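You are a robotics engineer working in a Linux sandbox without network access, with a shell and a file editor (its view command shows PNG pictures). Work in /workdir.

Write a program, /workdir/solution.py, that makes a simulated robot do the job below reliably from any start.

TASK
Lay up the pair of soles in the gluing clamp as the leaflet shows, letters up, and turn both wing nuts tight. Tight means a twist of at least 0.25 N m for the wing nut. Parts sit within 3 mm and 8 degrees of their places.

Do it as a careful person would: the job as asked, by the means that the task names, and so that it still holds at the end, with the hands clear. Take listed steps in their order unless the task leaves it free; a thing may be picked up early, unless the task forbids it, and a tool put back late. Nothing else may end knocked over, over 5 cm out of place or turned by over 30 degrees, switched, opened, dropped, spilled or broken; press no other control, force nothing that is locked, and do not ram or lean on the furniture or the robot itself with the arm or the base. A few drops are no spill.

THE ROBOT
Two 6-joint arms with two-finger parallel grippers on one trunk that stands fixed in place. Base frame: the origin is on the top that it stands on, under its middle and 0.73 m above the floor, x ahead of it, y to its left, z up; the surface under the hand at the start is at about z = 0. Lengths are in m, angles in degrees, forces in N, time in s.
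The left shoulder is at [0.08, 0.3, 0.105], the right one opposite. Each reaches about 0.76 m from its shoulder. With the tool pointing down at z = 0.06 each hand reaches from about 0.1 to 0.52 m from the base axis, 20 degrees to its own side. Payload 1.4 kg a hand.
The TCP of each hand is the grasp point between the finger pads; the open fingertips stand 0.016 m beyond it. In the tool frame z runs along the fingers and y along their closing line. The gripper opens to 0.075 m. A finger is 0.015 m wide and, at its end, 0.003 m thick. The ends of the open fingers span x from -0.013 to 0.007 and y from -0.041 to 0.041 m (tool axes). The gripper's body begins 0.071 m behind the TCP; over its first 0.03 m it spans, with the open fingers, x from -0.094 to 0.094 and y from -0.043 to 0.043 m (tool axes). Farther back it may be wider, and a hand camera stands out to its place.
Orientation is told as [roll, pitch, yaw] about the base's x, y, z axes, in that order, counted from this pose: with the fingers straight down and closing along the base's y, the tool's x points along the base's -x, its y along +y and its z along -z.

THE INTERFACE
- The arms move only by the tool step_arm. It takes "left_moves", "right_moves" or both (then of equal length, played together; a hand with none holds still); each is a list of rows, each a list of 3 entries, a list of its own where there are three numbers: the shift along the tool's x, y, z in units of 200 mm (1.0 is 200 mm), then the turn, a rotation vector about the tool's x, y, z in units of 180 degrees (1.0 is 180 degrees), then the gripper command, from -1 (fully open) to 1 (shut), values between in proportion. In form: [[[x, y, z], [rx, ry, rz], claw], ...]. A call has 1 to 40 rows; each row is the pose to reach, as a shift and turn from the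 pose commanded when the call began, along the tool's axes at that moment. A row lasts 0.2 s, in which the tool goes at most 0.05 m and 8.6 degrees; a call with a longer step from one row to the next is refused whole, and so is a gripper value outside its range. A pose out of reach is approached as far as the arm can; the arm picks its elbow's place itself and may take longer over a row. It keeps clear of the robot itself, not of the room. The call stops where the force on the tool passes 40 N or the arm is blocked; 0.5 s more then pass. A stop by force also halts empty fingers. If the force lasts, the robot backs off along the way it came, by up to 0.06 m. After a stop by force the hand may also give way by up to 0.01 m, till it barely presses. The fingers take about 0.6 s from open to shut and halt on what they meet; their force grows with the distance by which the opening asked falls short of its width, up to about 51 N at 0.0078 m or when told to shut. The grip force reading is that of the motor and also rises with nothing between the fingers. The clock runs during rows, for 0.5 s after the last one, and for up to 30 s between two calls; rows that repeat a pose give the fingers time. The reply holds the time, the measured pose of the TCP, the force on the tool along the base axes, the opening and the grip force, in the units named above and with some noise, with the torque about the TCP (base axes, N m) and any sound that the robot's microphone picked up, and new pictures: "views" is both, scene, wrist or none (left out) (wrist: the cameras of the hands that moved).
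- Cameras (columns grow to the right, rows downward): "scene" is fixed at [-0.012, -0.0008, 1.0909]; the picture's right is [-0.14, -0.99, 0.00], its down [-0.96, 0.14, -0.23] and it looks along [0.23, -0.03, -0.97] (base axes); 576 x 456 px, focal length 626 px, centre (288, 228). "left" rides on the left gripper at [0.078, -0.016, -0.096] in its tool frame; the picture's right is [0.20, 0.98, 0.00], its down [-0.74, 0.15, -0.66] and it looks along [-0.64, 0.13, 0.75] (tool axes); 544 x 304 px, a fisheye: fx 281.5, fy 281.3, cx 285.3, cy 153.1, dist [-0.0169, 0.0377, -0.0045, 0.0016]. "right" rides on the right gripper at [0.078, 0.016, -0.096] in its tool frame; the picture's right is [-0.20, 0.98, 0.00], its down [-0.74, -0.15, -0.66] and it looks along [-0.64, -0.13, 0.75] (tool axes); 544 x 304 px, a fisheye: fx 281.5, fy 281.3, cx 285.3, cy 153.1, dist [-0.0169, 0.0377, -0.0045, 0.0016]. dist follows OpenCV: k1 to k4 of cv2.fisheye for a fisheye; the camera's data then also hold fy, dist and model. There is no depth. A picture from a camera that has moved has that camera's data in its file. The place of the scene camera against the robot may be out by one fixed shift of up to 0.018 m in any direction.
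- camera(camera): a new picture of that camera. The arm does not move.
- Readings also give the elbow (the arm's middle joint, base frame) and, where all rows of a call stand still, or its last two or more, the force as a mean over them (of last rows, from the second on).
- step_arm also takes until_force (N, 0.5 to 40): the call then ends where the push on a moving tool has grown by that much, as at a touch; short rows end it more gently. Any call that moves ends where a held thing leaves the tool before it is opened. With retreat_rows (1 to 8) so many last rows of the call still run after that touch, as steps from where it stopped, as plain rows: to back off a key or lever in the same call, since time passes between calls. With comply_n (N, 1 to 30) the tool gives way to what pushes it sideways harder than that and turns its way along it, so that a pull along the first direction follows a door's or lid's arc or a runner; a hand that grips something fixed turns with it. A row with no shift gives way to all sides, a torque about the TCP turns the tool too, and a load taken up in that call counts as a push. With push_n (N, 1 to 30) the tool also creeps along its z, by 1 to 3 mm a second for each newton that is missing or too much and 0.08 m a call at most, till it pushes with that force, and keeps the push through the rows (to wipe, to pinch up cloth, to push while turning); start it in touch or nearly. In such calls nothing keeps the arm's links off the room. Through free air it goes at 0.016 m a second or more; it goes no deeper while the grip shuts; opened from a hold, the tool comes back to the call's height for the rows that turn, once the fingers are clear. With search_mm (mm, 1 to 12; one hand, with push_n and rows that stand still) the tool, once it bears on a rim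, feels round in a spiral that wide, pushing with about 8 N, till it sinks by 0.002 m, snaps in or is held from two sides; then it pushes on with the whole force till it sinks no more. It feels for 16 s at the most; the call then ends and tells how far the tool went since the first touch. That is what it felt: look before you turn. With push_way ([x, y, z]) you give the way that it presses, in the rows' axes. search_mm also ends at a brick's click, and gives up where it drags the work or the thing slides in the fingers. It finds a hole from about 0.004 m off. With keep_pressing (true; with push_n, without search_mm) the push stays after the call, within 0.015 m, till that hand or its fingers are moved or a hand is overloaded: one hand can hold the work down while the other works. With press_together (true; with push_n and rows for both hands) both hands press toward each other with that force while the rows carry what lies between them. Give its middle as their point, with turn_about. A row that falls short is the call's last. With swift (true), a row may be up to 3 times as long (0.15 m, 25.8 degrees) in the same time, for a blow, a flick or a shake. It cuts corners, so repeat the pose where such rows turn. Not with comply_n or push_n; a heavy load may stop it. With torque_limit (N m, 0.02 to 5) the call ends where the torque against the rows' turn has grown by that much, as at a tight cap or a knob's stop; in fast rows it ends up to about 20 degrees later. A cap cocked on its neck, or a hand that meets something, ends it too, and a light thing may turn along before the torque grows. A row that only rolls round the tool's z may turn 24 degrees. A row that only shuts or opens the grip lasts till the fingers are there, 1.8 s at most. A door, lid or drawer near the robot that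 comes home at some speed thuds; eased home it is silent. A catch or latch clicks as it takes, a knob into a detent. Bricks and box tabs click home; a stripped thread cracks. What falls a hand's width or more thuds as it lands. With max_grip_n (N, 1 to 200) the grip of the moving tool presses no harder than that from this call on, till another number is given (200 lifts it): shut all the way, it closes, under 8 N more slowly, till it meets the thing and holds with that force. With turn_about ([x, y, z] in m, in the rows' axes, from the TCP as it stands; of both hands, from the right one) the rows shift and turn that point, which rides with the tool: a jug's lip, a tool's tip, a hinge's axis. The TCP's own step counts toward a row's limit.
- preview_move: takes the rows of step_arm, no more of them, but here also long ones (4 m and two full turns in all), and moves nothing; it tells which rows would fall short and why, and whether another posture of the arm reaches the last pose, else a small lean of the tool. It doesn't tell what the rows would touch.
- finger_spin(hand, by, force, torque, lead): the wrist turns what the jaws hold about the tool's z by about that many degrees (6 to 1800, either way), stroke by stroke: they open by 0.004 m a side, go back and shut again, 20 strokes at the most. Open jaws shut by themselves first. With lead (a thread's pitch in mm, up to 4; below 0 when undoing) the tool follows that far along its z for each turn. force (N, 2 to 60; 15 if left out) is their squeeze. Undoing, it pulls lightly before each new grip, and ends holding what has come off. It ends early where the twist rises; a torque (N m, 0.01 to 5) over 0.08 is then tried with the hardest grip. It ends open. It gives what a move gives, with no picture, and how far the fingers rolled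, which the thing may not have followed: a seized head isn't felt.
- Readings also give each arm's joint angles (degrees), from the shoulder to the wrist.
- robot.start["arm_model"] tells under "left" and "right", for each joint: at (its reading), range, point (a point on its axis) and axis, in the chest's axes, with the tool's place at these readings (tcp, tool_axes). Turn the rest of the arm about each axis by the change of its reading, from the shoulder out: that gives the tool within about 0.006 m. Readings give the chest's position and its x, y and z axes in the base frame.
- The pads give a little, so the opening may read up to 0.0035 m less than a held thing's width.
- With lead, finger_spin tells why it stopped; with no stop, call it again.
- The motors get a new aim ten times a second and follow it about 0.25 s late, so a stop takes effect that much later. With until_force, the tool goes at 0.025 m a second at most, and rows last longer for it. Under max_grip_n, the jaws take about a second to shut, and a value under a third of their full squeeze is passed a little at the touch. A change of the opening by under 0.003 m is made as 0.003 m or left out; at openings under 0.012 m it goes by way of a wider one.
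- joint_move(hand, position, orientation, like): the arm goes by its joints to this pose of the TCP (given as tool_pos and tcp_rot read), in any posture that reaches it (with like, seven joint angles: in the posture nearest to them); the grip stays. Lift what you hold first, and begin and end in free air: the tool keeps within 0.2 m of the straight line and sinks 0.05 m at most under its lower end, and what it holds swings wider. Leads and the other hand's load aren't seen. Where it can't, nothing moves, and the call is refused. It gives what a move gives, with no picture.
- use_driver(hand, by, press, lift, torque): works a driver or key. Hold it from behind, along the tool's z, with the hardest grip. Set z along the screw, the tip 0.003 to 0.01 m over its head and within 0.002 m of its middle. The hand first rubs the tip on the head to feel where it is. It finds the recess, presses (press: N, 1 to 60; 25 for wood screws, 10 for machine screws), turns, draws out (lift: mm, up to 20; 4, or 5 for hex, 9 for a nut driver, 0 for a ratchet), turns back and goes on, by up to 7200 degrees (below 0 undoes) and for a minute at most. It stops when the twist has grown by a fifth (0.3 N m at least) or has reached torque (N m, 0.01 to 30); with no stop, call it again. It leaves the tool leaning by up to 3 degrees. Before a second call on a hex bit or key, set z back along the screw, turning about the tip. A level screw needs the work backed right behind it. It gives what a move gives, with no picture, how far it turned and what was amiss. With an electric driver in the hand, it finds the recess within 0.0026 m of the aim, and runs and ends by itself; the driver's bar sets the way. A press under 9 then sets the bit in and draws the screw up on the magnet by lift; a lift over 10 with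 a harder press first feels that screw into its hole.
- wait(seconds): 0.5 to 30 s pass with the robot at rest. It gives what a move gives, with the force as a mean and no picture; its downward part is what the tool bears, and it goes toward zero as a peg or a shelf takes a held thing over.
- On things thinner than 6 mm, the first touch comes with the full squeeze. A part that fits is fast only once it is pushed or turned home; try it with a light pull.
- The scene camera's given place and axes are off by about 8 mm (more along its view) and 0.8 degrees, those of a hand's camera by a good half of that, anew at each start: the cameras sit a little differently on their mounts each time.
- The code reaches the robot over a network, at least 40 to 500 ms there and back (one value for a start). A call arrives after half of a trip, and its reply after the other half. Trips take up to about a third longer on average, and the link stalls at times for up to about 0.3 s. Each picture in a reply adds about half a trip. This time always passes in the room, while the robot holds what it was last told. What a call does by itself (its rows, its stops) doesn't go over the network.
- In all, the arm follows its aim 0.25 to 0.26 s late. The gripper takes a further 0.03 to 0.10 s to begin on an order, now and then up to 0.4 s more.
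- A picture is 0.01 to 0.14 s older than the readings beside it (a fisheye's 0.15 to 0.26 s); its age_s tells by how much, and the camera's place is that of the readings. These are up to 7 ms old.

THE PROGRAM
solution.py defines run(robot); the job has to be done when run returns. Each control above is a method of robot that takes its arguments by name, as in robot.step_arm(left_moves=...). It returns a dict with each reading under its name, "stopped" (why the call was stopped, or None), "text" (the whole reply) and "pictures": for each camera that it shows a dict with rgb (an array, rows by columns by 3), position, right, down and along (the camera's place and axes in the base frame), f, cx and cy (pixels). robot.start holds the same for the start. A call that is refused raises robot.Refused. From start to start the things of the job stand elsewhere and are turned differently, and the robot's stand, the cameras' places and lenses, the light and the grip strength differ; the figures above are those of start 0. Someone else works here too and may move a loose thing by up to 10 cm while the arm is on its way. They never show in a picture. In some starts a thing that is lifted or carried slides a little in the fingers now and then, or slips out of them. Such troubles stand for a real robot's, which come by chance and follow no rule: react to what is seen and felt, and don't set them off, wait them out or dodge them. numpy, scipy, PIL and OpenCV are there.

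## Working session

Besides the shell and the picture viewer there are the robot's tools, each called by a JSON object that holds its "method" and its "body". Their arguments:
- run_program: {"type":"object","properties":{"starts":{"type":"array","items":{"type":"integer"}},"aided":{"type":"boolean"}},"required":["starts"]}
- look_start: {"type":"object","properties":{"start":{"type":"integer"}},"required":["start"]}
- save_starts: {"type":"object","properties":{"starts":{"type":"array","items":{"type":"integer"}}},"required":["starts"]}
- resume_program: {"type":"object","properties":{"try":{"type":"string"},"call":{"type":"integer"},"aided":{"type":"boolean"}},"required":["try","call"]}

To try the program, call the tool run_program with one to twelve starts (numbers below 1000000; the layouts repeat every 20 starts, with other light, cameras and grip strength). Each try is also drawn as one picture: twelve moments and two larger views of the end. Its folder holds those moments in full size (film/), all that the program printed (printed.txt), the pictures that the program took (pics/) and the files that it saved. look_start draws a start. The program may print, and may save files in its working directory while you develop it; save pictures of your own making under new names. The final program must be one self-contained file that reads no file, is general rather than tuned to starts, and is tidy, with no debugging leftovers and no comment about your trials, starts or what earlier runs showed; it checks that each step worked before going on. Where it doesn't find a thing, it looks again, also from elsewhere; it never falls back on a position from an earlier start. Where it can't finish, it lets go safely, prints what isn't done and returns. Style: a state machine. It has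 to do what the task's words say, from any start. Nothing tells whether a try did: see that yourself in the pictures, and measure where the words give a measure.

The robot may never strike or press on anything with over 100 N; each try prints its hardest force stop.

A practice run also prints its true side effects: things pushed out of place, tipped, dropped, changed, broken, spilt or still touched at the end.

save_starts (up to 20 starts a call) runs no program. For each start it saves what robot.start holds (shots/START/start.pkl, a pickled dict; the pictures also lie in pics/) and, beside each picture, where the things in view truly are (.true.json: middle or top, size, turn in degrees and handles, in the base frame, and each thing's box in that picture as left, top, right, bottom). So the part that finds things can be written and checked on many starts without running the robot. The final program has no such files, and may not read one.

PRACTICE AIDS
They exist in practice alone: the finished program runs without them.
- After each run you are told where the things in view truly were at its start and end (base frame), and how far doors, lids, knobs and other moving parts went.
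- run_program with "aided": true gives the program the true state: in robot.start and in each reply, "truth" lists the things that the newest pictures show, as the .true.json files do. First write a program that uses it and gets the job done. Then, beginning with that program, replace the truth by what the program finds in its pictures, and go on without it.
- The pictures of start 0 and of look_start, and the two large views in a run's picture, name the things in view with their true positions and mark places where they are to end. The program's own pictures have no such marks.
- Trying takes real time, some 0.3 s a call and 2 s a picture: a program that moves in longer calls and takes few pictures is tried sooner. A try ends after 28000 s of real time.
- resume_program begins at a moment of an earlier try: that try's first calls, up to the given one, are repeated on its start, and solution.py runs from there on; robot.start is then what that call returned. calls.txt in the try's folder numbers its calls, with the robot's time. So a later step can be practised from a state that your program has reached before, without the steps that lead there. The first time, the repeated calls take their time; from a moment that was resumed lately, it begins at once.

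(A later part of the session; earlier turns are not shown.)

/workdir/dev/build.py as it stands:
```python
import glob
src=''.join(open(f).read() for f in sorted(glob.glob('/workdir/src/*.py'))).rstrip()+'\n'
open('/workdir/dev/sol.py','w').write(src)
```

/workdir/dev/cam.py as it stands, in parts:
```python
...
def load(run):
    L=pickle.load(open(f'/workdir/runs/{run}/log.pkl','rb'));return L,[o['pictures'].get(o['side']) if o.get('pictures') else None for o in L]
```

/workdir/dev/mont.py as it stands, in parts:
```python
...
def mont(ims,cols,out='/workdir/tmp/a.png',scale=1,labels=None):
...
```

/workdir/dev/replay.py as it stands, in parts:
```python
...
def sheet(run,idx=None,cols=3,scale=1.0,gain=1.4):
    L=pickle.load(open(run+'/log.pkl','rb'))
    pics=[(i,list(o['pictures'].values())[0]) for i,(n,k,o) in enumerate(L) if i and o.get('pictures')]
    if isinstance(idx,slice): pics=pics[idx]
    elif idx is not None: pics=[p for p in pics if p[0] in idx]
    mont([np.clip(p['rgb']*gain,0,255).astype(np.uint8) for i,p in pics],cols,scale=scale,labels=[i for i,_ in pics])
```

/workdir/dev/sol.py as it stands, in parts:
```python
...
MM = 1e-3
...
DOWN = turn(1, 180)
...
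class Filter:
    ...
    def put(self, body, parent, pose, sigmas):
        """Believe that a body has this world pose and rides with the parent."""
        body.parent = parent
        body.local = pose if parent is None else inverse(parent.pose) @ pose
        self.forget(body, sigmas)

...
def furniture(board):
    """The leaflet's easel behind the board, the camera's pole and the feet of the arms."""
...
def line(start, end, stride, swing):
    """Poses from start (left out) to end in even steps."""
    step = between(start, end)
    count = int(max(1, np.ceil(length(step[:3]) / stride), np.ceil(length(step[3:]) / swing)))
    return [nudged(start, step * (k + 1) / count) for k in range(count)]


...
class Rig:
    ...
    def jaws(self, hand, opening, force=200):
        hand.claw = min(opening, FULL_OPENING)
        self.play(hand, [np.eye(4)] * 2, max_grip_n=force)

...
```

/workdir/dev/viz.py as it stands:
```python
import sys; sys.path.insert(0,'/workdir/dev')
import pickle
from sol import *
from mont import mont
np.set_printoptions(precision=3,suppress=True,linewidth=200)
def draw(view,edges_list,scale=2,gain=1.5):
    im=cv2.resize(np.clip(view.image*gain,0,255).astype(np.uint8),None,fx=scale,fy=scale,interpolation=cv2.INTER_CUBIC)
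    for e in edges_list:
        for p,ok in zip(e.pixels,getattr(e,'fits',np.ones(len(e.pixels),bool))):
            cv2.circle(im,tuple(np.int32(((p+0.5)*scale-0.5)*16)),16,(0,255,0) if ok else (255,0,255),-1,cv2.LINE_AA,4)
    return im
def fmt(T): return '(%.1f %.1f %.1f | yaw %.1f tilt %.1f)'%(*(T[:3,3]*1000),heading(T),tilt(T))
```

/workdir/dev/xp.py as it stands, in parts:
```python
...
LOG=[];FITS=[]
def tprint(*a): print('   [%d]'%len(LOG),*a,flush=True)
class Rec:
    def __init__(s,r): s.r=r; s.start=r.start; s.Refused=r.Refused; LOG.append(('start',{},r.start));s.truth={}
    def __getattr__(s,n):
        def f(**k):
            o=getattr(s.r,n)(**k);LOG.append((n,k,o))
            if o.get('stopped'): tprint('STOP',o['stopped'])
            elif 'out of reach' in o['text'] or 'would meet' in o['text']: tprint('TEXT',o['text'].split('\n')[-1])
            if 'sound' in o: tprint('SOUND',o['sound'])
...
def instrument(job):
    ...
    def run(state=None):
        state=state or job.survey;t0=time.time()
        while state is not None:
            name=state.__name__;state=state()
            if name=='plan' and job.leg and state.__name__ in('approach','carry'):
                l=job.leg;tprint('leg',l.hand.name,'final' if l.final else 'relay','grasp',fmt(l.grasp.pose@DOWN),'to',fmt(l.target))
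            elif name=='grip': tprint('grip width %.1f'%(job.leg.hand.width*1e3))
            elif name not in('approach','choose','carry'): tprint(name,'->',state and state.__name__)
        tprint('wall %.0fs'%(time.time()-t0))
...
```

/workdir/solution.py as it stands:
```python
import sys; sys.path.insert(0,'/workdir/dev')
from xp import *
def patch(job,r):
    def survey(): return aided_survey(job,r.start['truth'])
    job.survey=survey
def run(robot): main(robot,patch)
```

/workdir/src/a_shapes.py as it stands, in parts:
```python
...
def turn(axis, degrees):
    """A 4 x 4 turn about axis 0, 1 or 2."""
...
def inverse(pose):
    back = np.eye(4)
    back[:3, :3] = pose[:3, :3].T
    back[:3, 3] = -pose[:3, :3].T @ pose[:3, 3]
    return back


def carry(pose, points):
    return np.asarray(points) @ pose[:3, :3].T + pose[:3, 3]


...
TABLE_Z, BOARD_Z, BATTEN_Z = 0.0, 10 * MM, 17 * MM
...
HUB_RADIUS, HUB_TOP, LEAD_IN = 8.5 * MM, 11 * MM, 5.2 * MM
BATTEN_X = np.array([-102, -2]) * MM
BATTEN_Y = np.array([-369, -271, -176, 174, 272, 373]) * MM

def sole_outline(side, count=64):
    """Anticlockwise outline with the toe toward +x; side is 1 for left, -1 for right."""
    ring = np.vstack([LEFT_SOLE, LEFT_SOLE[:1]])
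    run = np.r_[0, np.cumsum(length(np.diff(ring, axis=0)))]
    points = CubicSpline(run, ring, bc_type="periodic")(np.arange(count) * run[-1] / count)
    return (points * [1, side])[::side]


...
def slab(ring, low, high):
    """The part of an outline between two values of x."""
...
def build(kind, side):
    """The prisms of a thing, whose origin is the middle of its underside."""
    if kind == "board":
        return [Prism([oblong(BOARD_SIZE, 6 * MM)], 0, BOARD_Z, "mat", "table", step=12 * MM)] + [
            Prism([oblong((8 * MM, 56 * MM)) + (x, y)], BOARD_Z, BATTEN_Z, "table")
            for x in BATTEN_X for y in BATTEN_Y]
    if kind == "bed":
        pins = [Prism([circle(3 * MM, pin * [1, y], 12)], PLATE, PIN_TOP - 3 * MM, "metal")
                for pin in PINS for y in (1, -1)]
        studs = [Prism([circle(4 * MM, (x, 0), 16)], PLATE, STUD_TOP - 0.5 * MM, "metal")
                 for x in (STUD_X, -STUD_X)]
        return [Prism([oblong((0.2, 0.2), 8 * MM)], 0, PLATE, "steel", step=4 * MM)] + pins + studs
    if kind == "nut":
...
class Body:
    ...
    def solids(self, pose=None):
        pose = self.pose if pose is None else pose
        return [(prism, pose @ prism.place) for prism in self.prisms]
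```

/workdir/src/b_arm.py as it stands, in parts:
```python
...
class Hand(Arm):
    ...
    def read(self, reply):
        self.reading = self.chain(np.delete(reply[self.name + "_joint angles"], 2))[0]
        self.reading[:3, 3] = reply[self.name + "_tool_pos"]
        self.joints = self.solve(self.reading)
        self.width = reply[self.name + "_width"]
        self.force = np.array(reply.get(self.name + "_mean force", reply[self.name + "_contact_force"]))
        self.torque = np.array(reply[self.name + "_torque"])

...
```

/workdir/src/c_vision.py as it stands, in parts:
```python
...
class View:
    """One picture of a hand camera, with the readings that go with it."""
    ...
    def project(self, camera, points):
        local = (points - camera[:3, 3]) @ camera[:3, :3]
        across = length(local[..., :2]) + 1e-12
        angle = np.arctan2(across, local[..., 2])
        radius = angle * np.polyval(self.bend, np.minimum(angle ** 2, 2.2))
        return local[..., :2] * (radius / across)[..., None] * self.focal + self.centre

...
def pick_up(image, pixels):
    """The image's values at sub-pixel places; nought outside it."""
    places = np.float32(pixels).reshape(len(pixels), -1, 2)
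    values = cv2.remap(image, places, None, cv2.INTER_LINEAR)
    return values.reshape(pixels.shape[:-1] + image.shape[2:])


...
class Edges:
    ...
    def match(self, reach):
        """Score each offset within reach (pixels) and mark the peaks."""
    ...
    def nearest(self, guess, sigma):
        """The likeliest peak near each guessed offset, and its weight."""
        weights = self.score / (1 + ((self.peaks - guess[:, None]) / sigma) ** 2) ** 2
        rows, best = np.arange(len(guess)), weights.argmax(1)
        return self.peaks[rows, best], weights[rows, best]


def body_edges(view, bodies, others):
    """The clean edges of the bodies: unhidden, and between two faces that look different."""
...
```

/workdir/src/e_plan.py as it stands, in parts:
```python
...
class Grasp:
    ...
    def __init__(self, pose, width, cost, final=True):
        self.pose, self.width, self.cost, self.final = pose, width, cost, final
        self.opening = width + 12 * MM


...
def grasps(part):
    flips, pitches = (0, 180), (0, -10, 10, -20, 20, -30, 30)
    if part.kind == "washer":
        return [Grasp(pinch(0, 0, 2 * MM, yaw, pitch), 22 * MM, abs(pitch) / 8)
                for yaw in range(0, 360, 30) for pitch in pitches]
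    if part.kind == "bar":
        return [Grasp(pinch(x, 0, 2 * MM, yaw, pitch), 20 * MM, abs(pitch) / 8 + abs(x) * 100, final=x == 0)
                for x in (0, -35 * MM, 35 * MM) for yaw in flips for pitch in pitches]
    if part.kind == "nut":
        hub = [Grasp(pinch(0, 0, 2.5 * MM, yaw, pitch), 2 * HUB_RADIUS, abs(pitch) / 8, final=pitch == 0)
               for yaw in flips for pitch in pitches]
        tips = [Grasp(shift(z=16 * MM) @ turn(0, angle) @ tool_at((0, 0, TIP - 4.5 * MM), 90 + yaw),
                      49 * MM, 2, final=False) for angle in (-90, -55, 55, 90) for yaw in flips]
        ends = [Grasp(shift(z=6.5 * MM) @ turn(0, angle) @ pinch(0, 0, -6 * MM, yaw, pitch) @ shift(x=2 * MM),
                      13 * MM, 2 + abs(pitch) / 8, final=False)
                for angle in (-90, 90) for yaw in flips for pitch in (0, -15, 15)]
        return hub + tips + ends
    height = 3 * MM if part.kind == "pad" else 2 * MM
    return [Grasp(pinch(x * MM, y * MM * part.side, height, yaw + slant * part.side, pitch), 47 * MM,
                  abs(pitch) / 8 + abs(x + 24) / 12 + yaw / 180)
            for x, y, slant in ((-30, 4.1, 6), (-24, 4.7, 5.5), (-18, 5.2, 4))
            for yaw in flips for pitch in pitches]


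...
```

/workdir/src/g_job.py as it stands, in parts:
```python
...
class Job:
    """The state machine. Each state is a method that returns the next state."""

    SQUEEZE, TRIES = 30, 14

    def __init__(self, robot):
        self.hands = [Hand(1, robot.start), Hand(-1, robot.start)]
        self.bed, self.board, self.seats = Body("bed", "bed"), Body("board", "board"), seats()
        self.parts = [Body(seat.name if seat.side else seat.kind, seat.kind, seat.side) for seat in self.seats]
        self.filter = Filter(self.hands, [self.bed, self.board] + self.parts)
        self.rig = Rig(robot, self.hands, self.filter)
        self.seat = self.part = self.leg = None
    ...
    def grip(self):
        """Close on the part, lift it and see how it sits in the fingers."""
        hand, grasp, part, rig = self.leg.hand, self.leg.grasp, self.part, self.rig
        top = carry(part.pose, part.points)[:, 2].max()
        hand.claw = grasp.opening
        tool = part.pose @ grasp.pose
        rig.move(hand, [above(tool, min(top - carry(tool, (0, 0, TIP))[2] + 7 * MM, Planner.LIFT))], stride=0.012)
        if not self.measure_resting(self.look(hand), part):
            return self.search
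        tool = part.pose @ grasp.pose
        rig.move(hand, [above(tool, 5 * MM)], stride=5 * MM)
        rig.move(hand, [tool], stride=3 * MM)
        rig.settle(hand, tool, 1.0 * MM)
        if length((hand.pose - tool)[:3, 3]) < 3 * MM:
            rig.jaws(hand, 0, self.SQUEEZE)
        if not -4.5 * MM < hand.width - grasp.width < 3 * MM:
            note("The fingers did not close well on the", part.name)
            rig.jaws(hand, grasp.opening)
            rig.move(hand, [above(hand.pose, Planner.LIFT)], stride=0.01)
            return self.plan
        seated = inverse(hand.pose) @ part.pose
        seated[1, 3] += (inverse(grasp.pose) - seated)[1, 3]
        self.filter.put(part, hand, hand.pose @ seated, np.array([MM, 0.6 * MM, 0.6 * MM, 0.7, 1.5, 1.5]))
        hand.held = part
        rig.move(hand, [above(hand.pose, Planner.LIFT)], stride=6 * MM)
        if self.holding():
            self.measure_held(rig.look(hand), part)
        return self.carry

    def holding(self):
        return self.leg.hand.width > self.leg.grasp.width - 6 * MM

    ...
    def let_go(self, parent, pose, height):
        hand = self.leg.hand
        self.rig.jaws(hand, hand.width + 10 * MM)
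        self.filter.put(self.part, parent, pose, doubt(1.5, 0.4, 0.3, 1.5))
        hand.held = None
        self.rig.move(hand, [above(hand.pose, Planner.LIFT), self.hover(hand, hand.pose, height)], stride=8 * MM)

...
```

View /workdir/tmp/a.png

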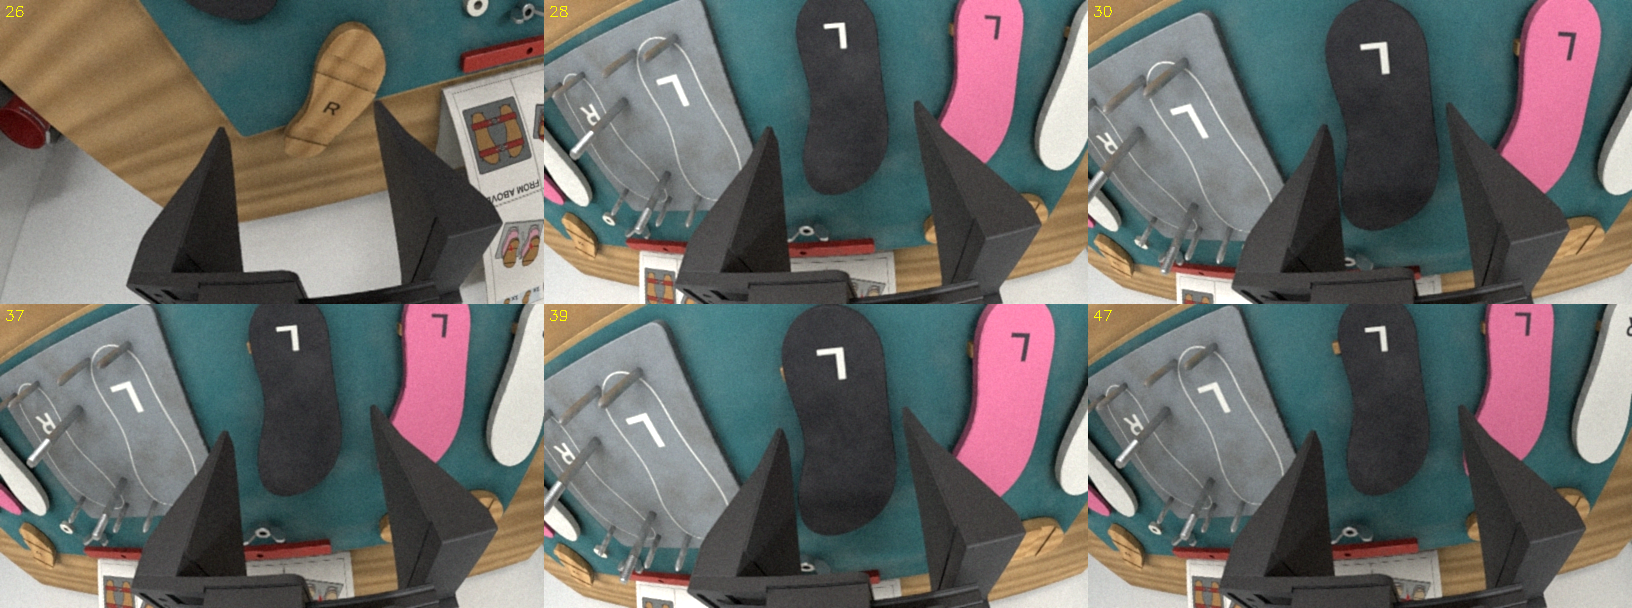

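```bash
cd /workdir/dev; python3 -c "
from replay import *
L=pickle.load(open('../runs/009_start4/log.pkl','rb'))
for i,(n,k,o) in enumerate(L):
    if 'max_grip_n' in k and k['max_grip_n']<100: print(i,o['right_width'],o['right_grip_force'],o['right_contact_force'],o['right_tool_pos'],L[i-1][2]['right_tool_pos'],o['right_tcp_rot'],L[i-1][2]['right_tcp_rot'])
from scipy.spatial import ConvexHull
r=sole_outline(1,200)*1000;h=r[ConvexHull(r).vertices]
for nm,p in (('true',r),('hull',h)):
  for a in (0,3,5.5):
    q=(p-[-24,4.7])@turn(2,a)[:2,:2];s=slab(q,-6,11);print(nm,a,s[:,1].min(),s[:,1].max())
"
```

```text
33 0.0502 26.3 [-2.4, -4.0, -0.1] [0.2632, 0.0712, 0.0387] [0.2637, 0.0713, 0.0383] [1.3, -2.3, 2.8] [1.5, -2.4, 2.7]
43 0.0503 25.9 [-1.6, -3.6, 0.4] [0.2631, 0.0735, 0.038] [0.2629, 0.0729, 0.0374] [1.5, -2.4, 2.6] [1.6, -2.6, 2.3]
53 0.0505 26.7 [-1.0, -1.4, -0.4] [0.2654, 0.0753, 0.038] [0.2653, 0.0758, 0.038] [1.5, -2.5, 1.9] [1.4, -2.4, 2.0]
63 0.0503 26.9 [-1.9, -3.5, 0.2] [0.2639, 0.0788, 0.0383] [0.2638, 0.079, 0.0388] [1.2, -2.3, 1.5] [1.6, -2.6, 1.5]
73 0.0502 26.4 [-4.6, -5.9, -0.6] [0.2646, 0.0802, 0.039] [0.2651, 0.0806, 0.0391] [1.4, -2.4, 0.7] [1.6, -2.6, 0.6]
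85 0.0503 26.3 [-1.8, -3.5, 0.6] [0.2653, 0.0836, 0.0389] [0.2649, 0.0831, 0.0392] [1.8, -2.8, 0.3] [1.9, -2.8, 0.3]
94 0.0504 26.8 [2.1, 2.7, 1.2] [0.2668, 0.0855, 0.0385] [0.2675, 0.0847, 0.0383] [1.5, -2.3, -0.5] [1.8, -2.4, -0.6]
105 0.0502 26.6 [-4.8, -7.6, -0.8] [0.2673, 0.0864, 0.0395] [0.2667, 0.0867, 0.0386] [2.2, -2.9, -1.3] [2.2, -3.0, -1.2]
114 0.0503 26.6 [-1.3, -3.1, 0.6] [0.2678, 0.0885, 0.0388] [0.2669, 0.0885, 0.0385] [2.1, -2.8, -1.9] [2.2, -2.7, -1.9]
126 0.0503 26.7 [-0.3, 0.3, 0.2] [0.2698, 0.0884, 0.039] [0.2695, 0.0885, 0.0379] [1.8, -2.4, -2.6] [1.9, -2.5, -2.6]
135 0.0503 26.7 [-1.2, -2.4, -0.3] [0.269, 0.0916, 0.0392] [0.2691, 0.0915, 0.0398] [2.1, -2.6, -3.0] [2.1, -2.7, -3.1]
144 0.0503 26.3 [1.4, 1.2, 1.5] [0.2688, 0.0933, 0.0394] [0.2693, 0.0939, 0.0399] [2.1, -2.6, -3.5] [2.3, -2.7, -3.5]
153 0.0505 27.2 [-2.5, -3.7, 0.4] [0.2705, 0.095, 0.0383] [0.2706, 0.0959, 0.0392] [1.9, -2.4, -4.2] [2.1, -2.6, -4.3]
165 0.0502 26.5 [0.3, -0.1, 0.5] [0.2697, 0.0972, 0.0395] [0.27, 0.0977, 0.0396] [2.1, -2.5, -5.2] [2.2, -2.6, -4.9]
true 0 -24.23045691238278 24.994104153789145
true 3 -24.18121447593213 24.271640635058315
true 5.5 -24.844345802666794 23.73176166215322
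hull 0 -31.23378161586669 25.767152106893995
hull 3 -32.03572687107569 25.087895994057572
hull 5.5 -32.77821148201885 24.57607290707388
```

```bash
cd /workdir && python3 - <<'E'
s=open('src/e_plan.py').read()
s=s.replace("yaw + slant * part.side, pitch), 47 * MM,","yaw + slant * part.side, pitch), 51 * MM,").replace("((-30, 4.1, 6), (-24, 4.7, 5.5), (-18, 5.2, 4))","((-30, 2.6, 4.8), (-24, 3.1, 4.8), (-18, 3.6, 4))")
s=s.replace("self.opening = width + 12 * MM","self.opening = width + 10 * MM")
open('src/e_plan.py','w').write(s)
s=open('src/g_job.py').read()
s=s.replace("if not -4.5 * MM < hand.width - grasp.width < 3 * MM:","if not -5 * MM < hand.width - grasp.width < 3.5 * MM:")
s=s.replace("hand.width + 10 * MM)\n        self.filter.put(self.part","hand.width + 8 * MM)\n        self.filter.put(self.part")
s=s.replace("self.leg.grasp.width - 6 * MM","self.leg.grasp.width - 7 * MM")
open('src/g_job.py','w').write(s)
s=open('dev/xp.py').read()
s=s.replace('''def tprint(*a): print('   [%d]'%len(LOG),*a,flush=True)''','''TR=[]
def tprint(*a):
    if not TR: TR.append(open('trace.txt','w'))
    print('[%d]'%(len(LOG)-1),*a,flush=True,file=TR[0])
def _note(*a):
    tprint('##',*a)
    if a[0]!='Step:': print('[%d]'%(len(LOG)-1),*a)
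sol.note=_note''')
s=s.replace("tprint('grip width %.1f'%(job.leg.hand.width*1e3))","tprint('grip width %.1f'%(job.leg.hand.width*1e3),'inhand',job.part.parent in job.hands and fmt(inverse(job.part.local)@DOWN))")
open('dev/xp.py','w').write(s)
E
python3 dev/build.py
```

```text
(no output)
```

{"method": "run_program", "body": {"starts": [4], "aided": true}}

```text
start 4: the program ran to its end; ended at 359 s after 211 calls; force stops 0; side effects: none; picture: runs/010_start4/film.png
truly, at the start (base frame, m): steel clamp bed middle [0.293, -0.116, 0.049], turned -90.0 degrees; black left outsole middle [0.291, 0.058, 0.021], turned -3.0 degrees; white left midsole middle [0.291, -0.292, 0.022], turned 2.0 degrees; pink left footbed middle [0.291, 0.156, 0.021], turned -2.0 degrees; left wooden pressure pad middle [0.452, 0.212, 0.019], turned 90.0 degrees; black right outsole middle [0.291, -0.485, 0.021], turned 3.0 degrees; white right midsole middle [0.291, 0.257, 0.022], turned -2.0 degrees; pink right footbed middle [0.291, -0.387, 0.021], turned 2.0 degrees; right wooden pressure pad middle [0.48, -0.447, 0.019], turned 136.0 degrees; red clamp bar middle [0.48, -0.011, 0.015], turned -90.0 degrees; white nylon washer middle [0.416, -0.294, 0.014], turned -126.0 degrees; red clamp bar middle [0.48, -0.221, 0.015], turned -90.0 degrees; white nylon washer middle [0.419, -0.1, 0.014], turned 26.0 degrees; wing nut middle [0.431, 0.004, 0.022], turned -90.0 degrees; wing nut middle [0.431, -0.236, 0.022], turned -90.0 degrees; teal work board middle [0.343, -0.116, 0.009], turned -90.0 degrees
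truly, at the end (base frame, m): steel clamp bed middle [0.293, -0.116, 0.049], turned -90.0 degrees; black left outsole middle [0.293, -0.065, 0.022], turned 0.0 degrees; white left midsole middle [0.286, -0.289, 0.022], turned -11.0 degrees; pink left footbed middle [0.291, 0.156, 0.021], turned -2.0 degrees; left wooden pressure pad middle [0.452, 0.212, 0.019], turned 90.0 degrees; black right outsole middle [0.292, -0.167, 0.022], turned -1.0 degrees; white right midsole middle [0.291, 0.257, 0.022], turned -2.0 degrees; pink right footbed middle [0.291, -0.387, 0.021], turned 2.0 degrees; right wooden pressure pad middle [0.48, -0.447, 0.019], turned 136.0 degrees; red clamp bar middle [0.48, -0.011, 0.015], turned -90.0 degrees; white nylon washer middle [0.416, -0.294, 0.014], turned -126.0 degrees; red clamp bar middle [0.48, -0.221, 0.015], turned -90.0 degrees; white nylon washer middle [0.419, -0.1, 0.014], turned 26.0 degrees; wing nut middle [0.431, 0.004, 0.022], turned -90.0 degrees; wing nut middle [0.431, -0.236, 0.022], turned -90.0 degrees; teal work board middle [0.343, -0.116, 0.009], turned -90.0 degrees
[83] The fingers did not close well on the left midsole
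[92] The fingers did not close well on the left midsole
[103] The fingers did not close well on the left midsole
[113] The fingers did not close well on the left midsole
[123] The fingers did not close well on the left midsole
[133] The fingers did not close well on the left midsole
[143] The fingers did not close well on the left midsole
[153] The fingers did not close well on the left midsole
[162] The fingers did not close well on the left midsole
[172] The fingers did not close well on the left midsole
[181] The fingers did not close well on the left midsole
[190] The fingers did not close well on the left midsole
[199] The fingers did not close well on the left midsole
[209] The fingers did not close well on the left midsole
[211] Not done: left midsole, right midsole, left footbed, right footbed, left pad, right pad, toe bar, heel bar, toe washer, heel washer, toe nut, heel nut
```

```bash
cd /workdir && sed -n 14,62p runs/010_start4/trace.txt | cut -c1-170; cd dev; python3 -c "
from replay import *
L=pickle.load(open('../runs/010_start4/log.pkl','rb'))
print([(i,o['right_width']) for i,(n,k,o) in enumerate(L) if 'max_grip_n' in k and k['max_grip_n']<100])
sheet('../runs/010_start4',slice(14,20),cols=3)"
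```

```text
[26] ## Step: left outsole
[26] leg right final grasp (-24.0 3.1 18.0 | yaw 4.8 tilt 0.0) to (294.4 -66.1 18.2 | yaw -1.0 tilt 0.0)
[28]  fit bed q0.87 n334 d6.6mm 1.2deg
[28]  fit left outsole q0.98 n61 d3.5mm 1.0deg (293.1 55.5 17.1 | yaw -3.9 tilt 0.0)
[30]  fit bed q0.80 n275 d1.2mm 0.2deg
[30]  fit left outsole q0.95 n63 d0.4mm 0.0deg (293.4 55.8 17.0 | yaw -3.9 tilt 0.1)
[35]  fit left outsole q0.81 n43 d1.8mm 1.3deg (294.2 57.3 35.4 | yaw -4.7 tilt 1.0) seat(-1.6 123.8 17.1 | yaw -3.8 tilt 1.1)
[35] grip width 50.2 inhand (-24.7 2.6 20.0 | yaw 5.4 tilt 0.9)
[37]  fit bed q0.69 n242 d1.4mm 0.2deg
[37]  fit left outsole q0.80 n41 d0.5mm 0.4deg (293.1 -66.7 68.2 | yaw -1.1 tilt 0.1) seat(-0.7 -0.2 49.8 | yaw -0.1 tilt 0.2)
[39]  fit bed q0.70 n239 d0.4mm 0.2deg
[39]  fit left outsole q0.87 n45 d0.2mm 0.4deg (293.4 -65.9 65.1 | yaw -0.6 tilt 0.4) seat(-0.5 0.5 46.7 | yaw 0.5 tilt 0.4)
[46]  fit bed q0.76 n239 d1.5mm 0.2deg
[46]  fit left outsole q0.81 n32 d0.8mm 0.3deg (294.1 -68.1 16.7 | yaw -1.3 tilt 0.5) seat(0.2 -1.8 -1.7 | yaw -0.2 tilt 0.6)
[48] insert -> check
[49]  fit bed q0.74 n279 d0.6mm 0.1deg
[49]  fit left outsole q0.98 n54 d1.4mm 0.1deg (293.4 -67.3 18.2 | yaw -1.5 tilt 0.1) seat(-0.5 -1.2 -0.3 | yaw -0.3 tilt 0.1)
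[49] check -> choose
[49] ## Step: right outsole
[49] leg right final grasp (-24.0 -3.1 18.0 | yaw -4.8 tilt 0.0) to (291.9 -169.7 18.4 | yaw -1.2 tilt 0.1)
[51]  fit bed q0.69 n39 d3.8mm 0.6deg
[51]  fit right outsole q0.88 n49 d11.9mm 0.8deg (283.8 -493.6 17.2 | yaw 2.2 tilt 0.1)
[51] leg right final grasp (-24.0 -3.1 18.0 | yaw -4.8 tilt 0.0) to (291.5 -169.3 18.3 | yaw -1.2 tilt 0.1)
[53]  fit bed q0.54 n57 d0.9mm 0.2deg
[53]  fit right outsole q0.98 n56 d1.2mm 0.3deg (283.0 -493.5 17.5 | yaw 2.0 tilt 0.2)
[55]  fit bed q0.38 n32 d0.0mm 0.0deg
[55]  fit right outsole q0.92 n49 d1.1mm 0.5deg (283.1 -493.1 17.6 | yaw 2.0 tilt 0.5)
[61]  fit right outsole q0.93 n43 d1.8mm 1.7deg (284.9 -493.8 34.0 | yaw 3.3 tilt 0.7) seat(0.2 -324.5 16.0 | yaw 4.5 tilt 0.7)
[61] grip width 50.4 inhand (-24.0 -2.0 20.3 | yaw -6.2 tilt 1.3)
[63]  fit bed q0.73 n233 d1.6mm 0.2deg
[63]  fit right outsole q0.87 n39 d0.4mm 0.4deg (289.9 -171.6 70.1 | yaw -1.2 tilt 0.2) seat(-1.7 -2.2 51.8 | yaw -0.1 tilt 0.2)
[65]  fit bed q0.73 n231 d0.6mm 0.2deg
[65]  fit right outsole q0.86 n37 d0.2mm 0.1deg (291.9 -169.9 64.7 | yaw -1.4 tilt 0.1) seat(0.3 -0.4 46.3 | yaw -0.3 tilt 0.2)
[72]  fit bed q0.75 n212 d0.4mm 0.1deg
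[72]  fit right outsole q0.89 n35 d0.6mm 1.2deg (292.2 -169.3 16.3 | yaw -1.0 tilt 0.7) seat(0.7 0.0 -2.1 | yaw 0.1 tilt 0.8)
[74] insert -> check
[75]  fit bed q0.78 n270 d1.0mm 0.1deg
[75]  fit right outsole q0.98 n43 d0.6mm 0.8deg (291.0 -169.2 18.3 | yaw -1.7 tilt 0.4) seat(-0.6 0.2 -0.1 | yaw -0.6 tilt 0.3)
[75] check -> choose
[75] ## Step: left midsole
[75] leg right final grasp (-24.0 3.1 18.0 | yaw 4.8 tilt 0.0) to (293.4 -65.9 26.4 | yaw -1.1 tilt 0.1)
[77]  fit bed q0.73 n282 d2.2mm 0.1deg
[77]  fit left midsole q1.00 n60 d5.7mm 1.1deg (286.8 -295.5 17.5 | yaw 0.9 tilt 0.2)
[79]  fit bed q0.68 n260 d1.0mm 0.1deg
[79]  fit left midsole q0.93 n61 d0.4mm 0.2deg (286.6 -295.6 17.7 | yaw 0.8 tilt 0.1)
[83] ## The fingers did not close well on the left midsole
[85] grip width 61.5 inhand False
[85] leg right final grasp (-24.0 3.1 18.0 | yaw 4.8 tilt 0.0) to (293.3 -66.7 26.3 | yaw -1.0 tilt 0.1)
[87]  fit bed q0.73 n279 d0.7mm 0.2deg
[(33, 0.0502), (59, 0.0505), (83, 0.0449), (92, 0.0441), (103, 0.0442), (113, 0.0447), (123, 0.0443), (133, 0.0445), (143, 0.0443), (153, 0.0447), (162, 0.0443), (172, 0.0451), (181, 0.0449), (190, 0.0448), (199, 0.0441), (209, 0.0443)]
```

View /workdir/tmp/a.png

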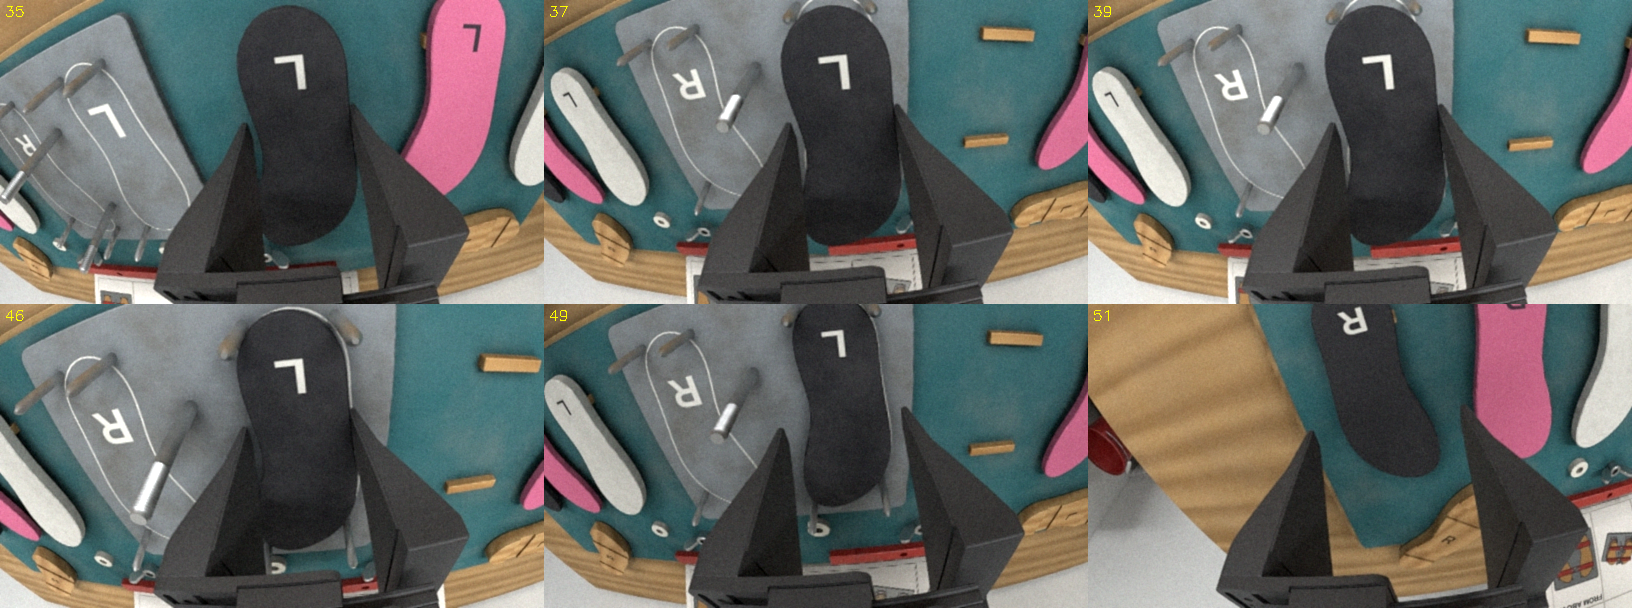

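```bash
cd /workdir && cat > dev/rp.py <<'E'
from truth import *
from replay import crop,wire,sheet
import glob
class Dummy:
    def __init__(s,start): s.start=start
class Run:
    def __init__(s,name):
        s.dir=glob.glob('/workdir/runs/%s*'%name)[0]
        s.L=pickle.load(open(s.dir+'/log.pkl','rb'));s.FITS=pickle.load(open(s.dir+'/fits.pkl','rb'))
        s.job=Job(Dummy(s.L[0][2]))
    def restore(s,snap):
        j=s.job;F=j.filter
        for h,e,q,w,g in zip(j.hands,snap['errors'],snap['joints'],snap['width'],snap['gain']): h.errors,h.joints,h.width,h.gain,h.held=e.copy(),q,w,g,None
        par={None:None,'bed':j.bed,'left':j.hands[0],'right':j.hands[1]}
        for b,(p,l) in zip(F.bodies,snap['bodies']):
            b.parent,b.local=par[p],l
            if b.parent in j.hands: b.parent.held=b
        F.covariance=snap['cov'].astype(float);F.covariance+=1e-12*np.eye(F.size)
        for st,i in zip(j.seats,snap['seats']): st.part=None if i is None else j.parts[i]
        if j.board.local is not None: F.furniture=furniture(j.board)
    def view(s,call,when='after',k=-1):
        f=[f for f in s.FITS if f['call']==call][k];s.restore(f[when]);s.f=f
        h=s.job.hands[f['hand']=='right'];return View(h,s.L[call][2]['pictures'][h.name])
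    def calls(s): return sorted({f['call'] for f in s.FITS})
def topview(v,frame,z,lo,hi,res=.0004,gain=1.5):
    xs=np.arange(hi[0],lo[0],-res);ys=np.arange(hi[1],lo[1],-res);G=np.stack([*np.meshgrid(xs,ys,indexing='ij'),np.full((len(xs),len(ys)),z)],-1)
    im=pick_up(v.image,v.project(v.camera,carry(frame,G)))
    im=np.clip(im*gain,0,255).astype(np.uint8)
    for x in np.arange(np.ceil(lo[0]*100),hi[0]*100): 
        r=int((hi[0]-x/100)/res);cv2.line(im,(0,r),(6,r),(255,255,0));cv2.putText(im,'%d'%(x*10),(8,r+3),0,.3,(255,255,0))
    for y in np.arange(np.ceil(lo[1]*100),hi[1]*100):
        c=int((hi[1]-y/100)/res);cv2.line(im,(c,0),(c,6),(255,255,0))
        if y%2==0: cv2.putText(im,'%d'%(y*10),(c-10,16),0,.3,(255,255,0))
    return im
def overlay(r,call,scale=2):
    v=r.view(call);es=[]
    for f in [f for f in r.FITS if f['call']==call]:
        B=[r.job.filter.bodies[i] for i in f['bodies']]
        if any(b.local is None for b in B): continue
        e=body_edges(v,B,r.job.filter.solids(B))
        if len(e.points)==0: continue
        e.match(3);o,w=e.nearest(np.zeros(len(e.points)),1);e.fits=(w>0)&(abs(o)<1);es.append(e)
    return draw(v,es,scale)
E
cd dev && python3 - <<'E'
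from rp import *
r=Run('010');ims=[]
for c in (37,49): v=r.view(c);ims.append(topview(v,r.job.board.pose,.017,(-.14,.11),(.04,.24),.0003))
v=r.view(77);ims.append(topview(v,r.job.board.pose,.017,(-.14,-.33),(.04,-.13),.0003))
print(fmt(r.job.board.pose),fmt(r.job.bed.pose))
a=np.hstack(ims);b=np.hstack([overlay(r,46,1.41),overlay(r,77,1.41)]);mont([a,b],1)
E
```

```text
(339.0 -121.4 -0.6 | yaw -0.9 tilt 0.1) (292.4 -118.4 10.3 | yaw -1.0 tilt 0.1)
```

View /workdir/tmp/a.png

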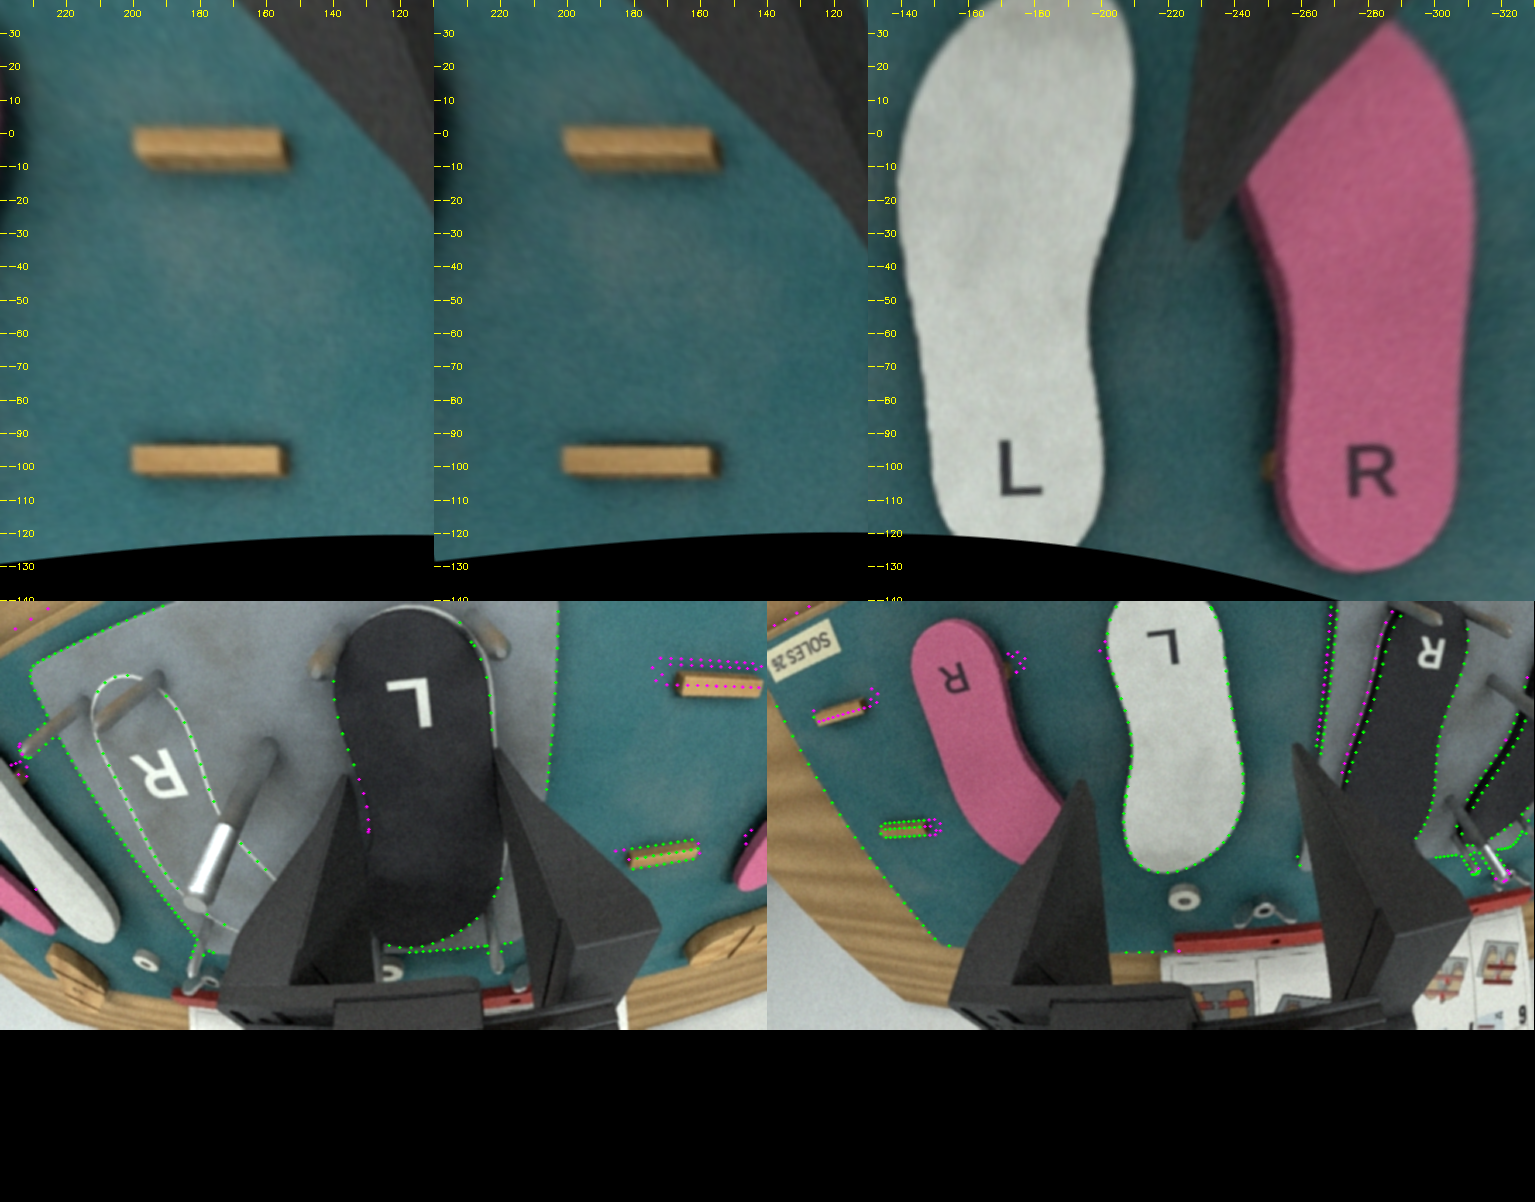

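```bash
cd /workdir && python3 - <<'E'
s=open('src/a_shapes.py').read()
s=s.replace("[-102, -2]","[-99, -3]").replace("[-369, -271, -176, 174, 272, 373]","[-371, -273, -175, 175, 273, 371]").replace("(8 * MM, 56 * MM)","(8 * MM, 44 * MM)").replace('''BOARD_Z, BATTEN_Z, "table")''','''BOARD_Z, BATTEN_Z, "wood")''')
open('src/a_shapes.py','w').write(s)
s=open('src/g_job.py').read()
s=s.replace("if not -5 * MM < hand.width - grasp.width < 3.5 * MM:","if not 0.75 * grasp.width - 1.5 * MM < hand.width < grasp.width + 3.5 * MM:")
s=s.replace("hand.width + 8 * MM)\n        self.filter.put(self.part","self.leg.grasp.opening - 2 * MM)\n        self.filter.put(self.part")
s=s.replace("return self.leg.hand.width > self.leg.grasp.width - 7 * MM","return self.leg.hand.width > 0.6 * self.leg.grasp.width")
s=s.replace("rig.jaws(hand, 0, self.SQUEEZE)","rig.jaws(hand, 0, self.SQUEEZE.get(part.kind, 30))")
s=s.replace("SQUEEZE, TRIES = 30, 14",'SQUEEZE, TRIES = {"midsole": 16, "footbed": 16}, 14')
open('src/g_job.py','w').write(s)
E
python3 dev/build.py; cat >> solution.py <<'E'
Job.TRIES=5
E
```

```text
(no output)
```

{"method": "run_program", "body": {"starts": [4], "aided": true}}

```text
start 4: the program ran to its end; ended at 226 s after 114 calls; force stops 0; side effects: clamp midsole right is still touched; picture: runs/011_start4/film.png
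truly, at the start (base frame, m): steel clamp bed middle [0.293, -0.116, 0.049], turned -90.0 degrees; black left outsole middle [0.291, 0.058, 0.021], turned -3.0 degrees; white left midsole middle [0.291, -0.292, 0.022], turned 2.0 degrees; pink left footbed middle [0.291, 0.156, 0.021], turned -2.0 degrees; left wooden pressure pad middle [0.452, 0.212, 0.019], turned 90.0 degrees; black right outsole middle [0.291, -0.485, 0.021], turned 3.0 degrees; white right midsole middle [0.291, 0.257, 0.022], turned -2.0 degrees; pink right footbed middle [0.291, -0.387, 0.021], turned 2.0 degrees; right wooden pressure pad middle [0.48, -0.447, 0.019], turned 136.0 degrees; red clamp bar middle [0.48, -0.011, 0.015], turned -90.0 degrees; white nylon washer middle [0.416, -0.294, 0.014], turned -126.0 degrees; red clamp bar middle [0.48, -0.221, 0.015], turned -90.0 degrees; white nylon washer middle [0.419, -0.1, 0.014], turned 26.0 degrees; wing nut middle [0.431, 0.004, 0.022], turned -90.0 degrees; wing nut middle [0.431, -0.236, 0.022], turned -90.0 degrees; teal work board middle [0.343, -0.116, 0.009], turned -90.0 degrees
truly, at the end (base frame, m): steel clamp bed middle [0.293, -0.116, 0.049], turned -90.0 degrees; black left outsole middle [0.292, -0.065, 0.022], turned 0.0 degrees; white left midsole middle [0.292, -0.065, 0.031], turned 0.0 degrees; pink left footbed middle [0.291, 0.156, 0.021], turned -2.0 degrees; left wooden pressure pad middle [0.452, 0.212, 0.019], turned 90.0 degrees; black right outsole middle [0.292, -0.167, 0.022], turned 0.0 degrees; white right midsole middle [0.302, -0.211, 0.127], turned -2.0 degrees; pink right footbed middle [0.291, -0.387, 0.021], turned 2.0 degrees; right wooden pressure pad middle [0.48, -0.447, 0.019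], turned 136.0 degrees; red clamp bar middle [0.48, -0.011, 0.015], turned -90.0 degrees; white nylon washer middle [0.416, -0.294, 0.014], turned -126.0 degrees; red clamp bar middle [0.48, -0.221, 0.015], turned -90.0 degrees; white nylon washer middle [0.419, -0.1, 0.014], turned 26.0 degrees; wing nut middle [0.431, 0.004, 0.022], turned -90.0 degrees; wing nut middle [0.431, -0.236, 0.022], turned -90.0 degrees; teal work board middle [0.343, -0.116, 0.009], turned -90.0 degrees
[114] Not done: right midsole, left footbed, right footbed, left pad, right pad, toe bar, heel bar, toe washer, heel washer, toe nut, heel nut
```

```bash
cd /workdir && tail -32 runs/011_start4/trace.txt | cut -c1-170; cd dev; python3 -c "
from rp import *
r=Run('011');cs=r.calls()[-4:];mont([overlay(r,c,1.5) for c in cs],2,labels=cs)"
```

```text
[81]  fit left midsole q0.97 n61 d0.5mm 0.1deg (286.4 -295.4 17.7 | yaw 0.8 tilt 0.2)
[86]  fit left midsole q0.47 n36 d2.4mm 0.9deg (287.1 -294.8 37.3 | yaw -0.1 tilt 0.2) seat(-2.3 -228.3 11.3 | yaw 0.9 tilt 0.2)
[86]  fit left midsole q0.60 n35 d8.7mm 2.2deg (291.5 -294.7 31.6 | yaw 2.4 tilt 1.8) seat(2.0 -228.1 5.5 | yaw 3.3 tilt 1.8)
[86] grip width 45.3 inhand (-29.5 3.8 23.6 | yaw 3.0 tilt 1.7)
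[88]  fit bed q0.84 n305 d2.9mm 0.3deg
[88]  fit left midsole q0.66 n38 d0.7mm 0.6deg (294.0 -69.7 69.6 | yaw -0.5 tilt 0.6) seat(1.0 -3.0 43.2 | yaw 0.5 tilt 0.6)
[88]  fit left midsole q0.77 n35 d4.5mm 2.5deg (295.7 -69.6 66.1 | yaw 0.9 tilt 2.1) seat(2.8 -2.9 39.7 | yaw 1.9 tilt 2.1)
[90]  fit bed q0.83 n309 d1.1mm 0.2deg
[90]  fit left midsole q0.80 n41 d0.5mm 0.4deg (294.1 -67.4 65.0 | yaw -0.9 tilt 0.1) seat(1.1 -0.6 38.6 | yaw 0.1 tilt 0.1)
[97]  fit bed q0.86 n322 d2.1mm 0.2deg
[97]  fit left midsole q0.85 n26 d0.5mm 0.7deg (293.1 -68.3 24.7 | yaw -1.0 tilt 0.6) seat(0.2 -1.6 -1.7 | yaw 0.0 tilt 0.6)
[99] insert -> check
[100]  fit bed q0.82 n316 d0.8mm 0.1deg
[100]  fit left midsole q1.00 n60 d1.7mm 0.2deg (291.2 -67.1 26.3 | yaw -1.1 tilt 0.1) seat(-1.6 -0.5 -0.2 | yaw -0.1 tilt 0.1)
[100] check -> choose
[100] ## Step: right midsole
[100] leg left final grasp (-26.0 -3.0 18.9 | yaw -4.0 tilt 30.0) to (291.0 -170.3 26.3 | yaw -1.0 tilt 0.1)
[103]  fit bed q0.86 n209 d4.7mm 0.2deg
[103]  fit right midsole q1.00 n52 d6.0mm 1.2deg (295.6 255.4 17.7 | yaw -3.1 tilt 0.3)
[105]  fit bed q0.82 n147 d3.0mm 0.4deg
[105]  fit right midsole q0.82 n71 d0.9mm 0.2deg (296.5 254.9 17.7 | yaw -3.2 tilt 0.3)
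[110]  fit right midsole q0.46 n41 d1.3mm 2.4deg (298.9 254.1 38.2 | yaw -5.4 tilt 1.3) seat(-0.1 424.7 11.7 | yaw -4.3 tilt 1.3)
[110]  fit right midsole q0.49 n41 d1.8mm 2.9deg (299.6 254.1 38.0 | yaw -5.4 tilt 2.0) seat(0.6 424.6 11.6 | yaw -4.4 tilt 2.0)
[110] grip width 45.4 inhand (-26.9 -4.2 18.9 | yaw -1.7 tilt 30.1)
[112]  fit bed q0.92 n276 d8.2mm 1.2deg
[112]  fit right midsole q0.25 n24 d0.0mm 0.0deg (284.8 -176.9 72.8 | yaw -1.1 tilt 3.2) seat(-7.0 -5.4 46.5 | yaw 0.0 tilt 3.2)
[112]  fit right midsole q0.70 n23 d5.1mm 7.0deg (289.8 -177.5 73.0 | yaw 2.9 tilt 9.1) seat(-2.0 -5.9 46.8 | yaw 4.0 tilt 9.2)
[114]  fit bed q0.00 n0 d0.0mm 0.0deg
[114] search -> give_up
[114] ## Not done: right midsole, left footbed, right footbed, left pad, right pad, toe bar, heel bar, toe washer, heel washer, toe nut, heel nut
[114] give_up -> None
[114] wall 189s
```

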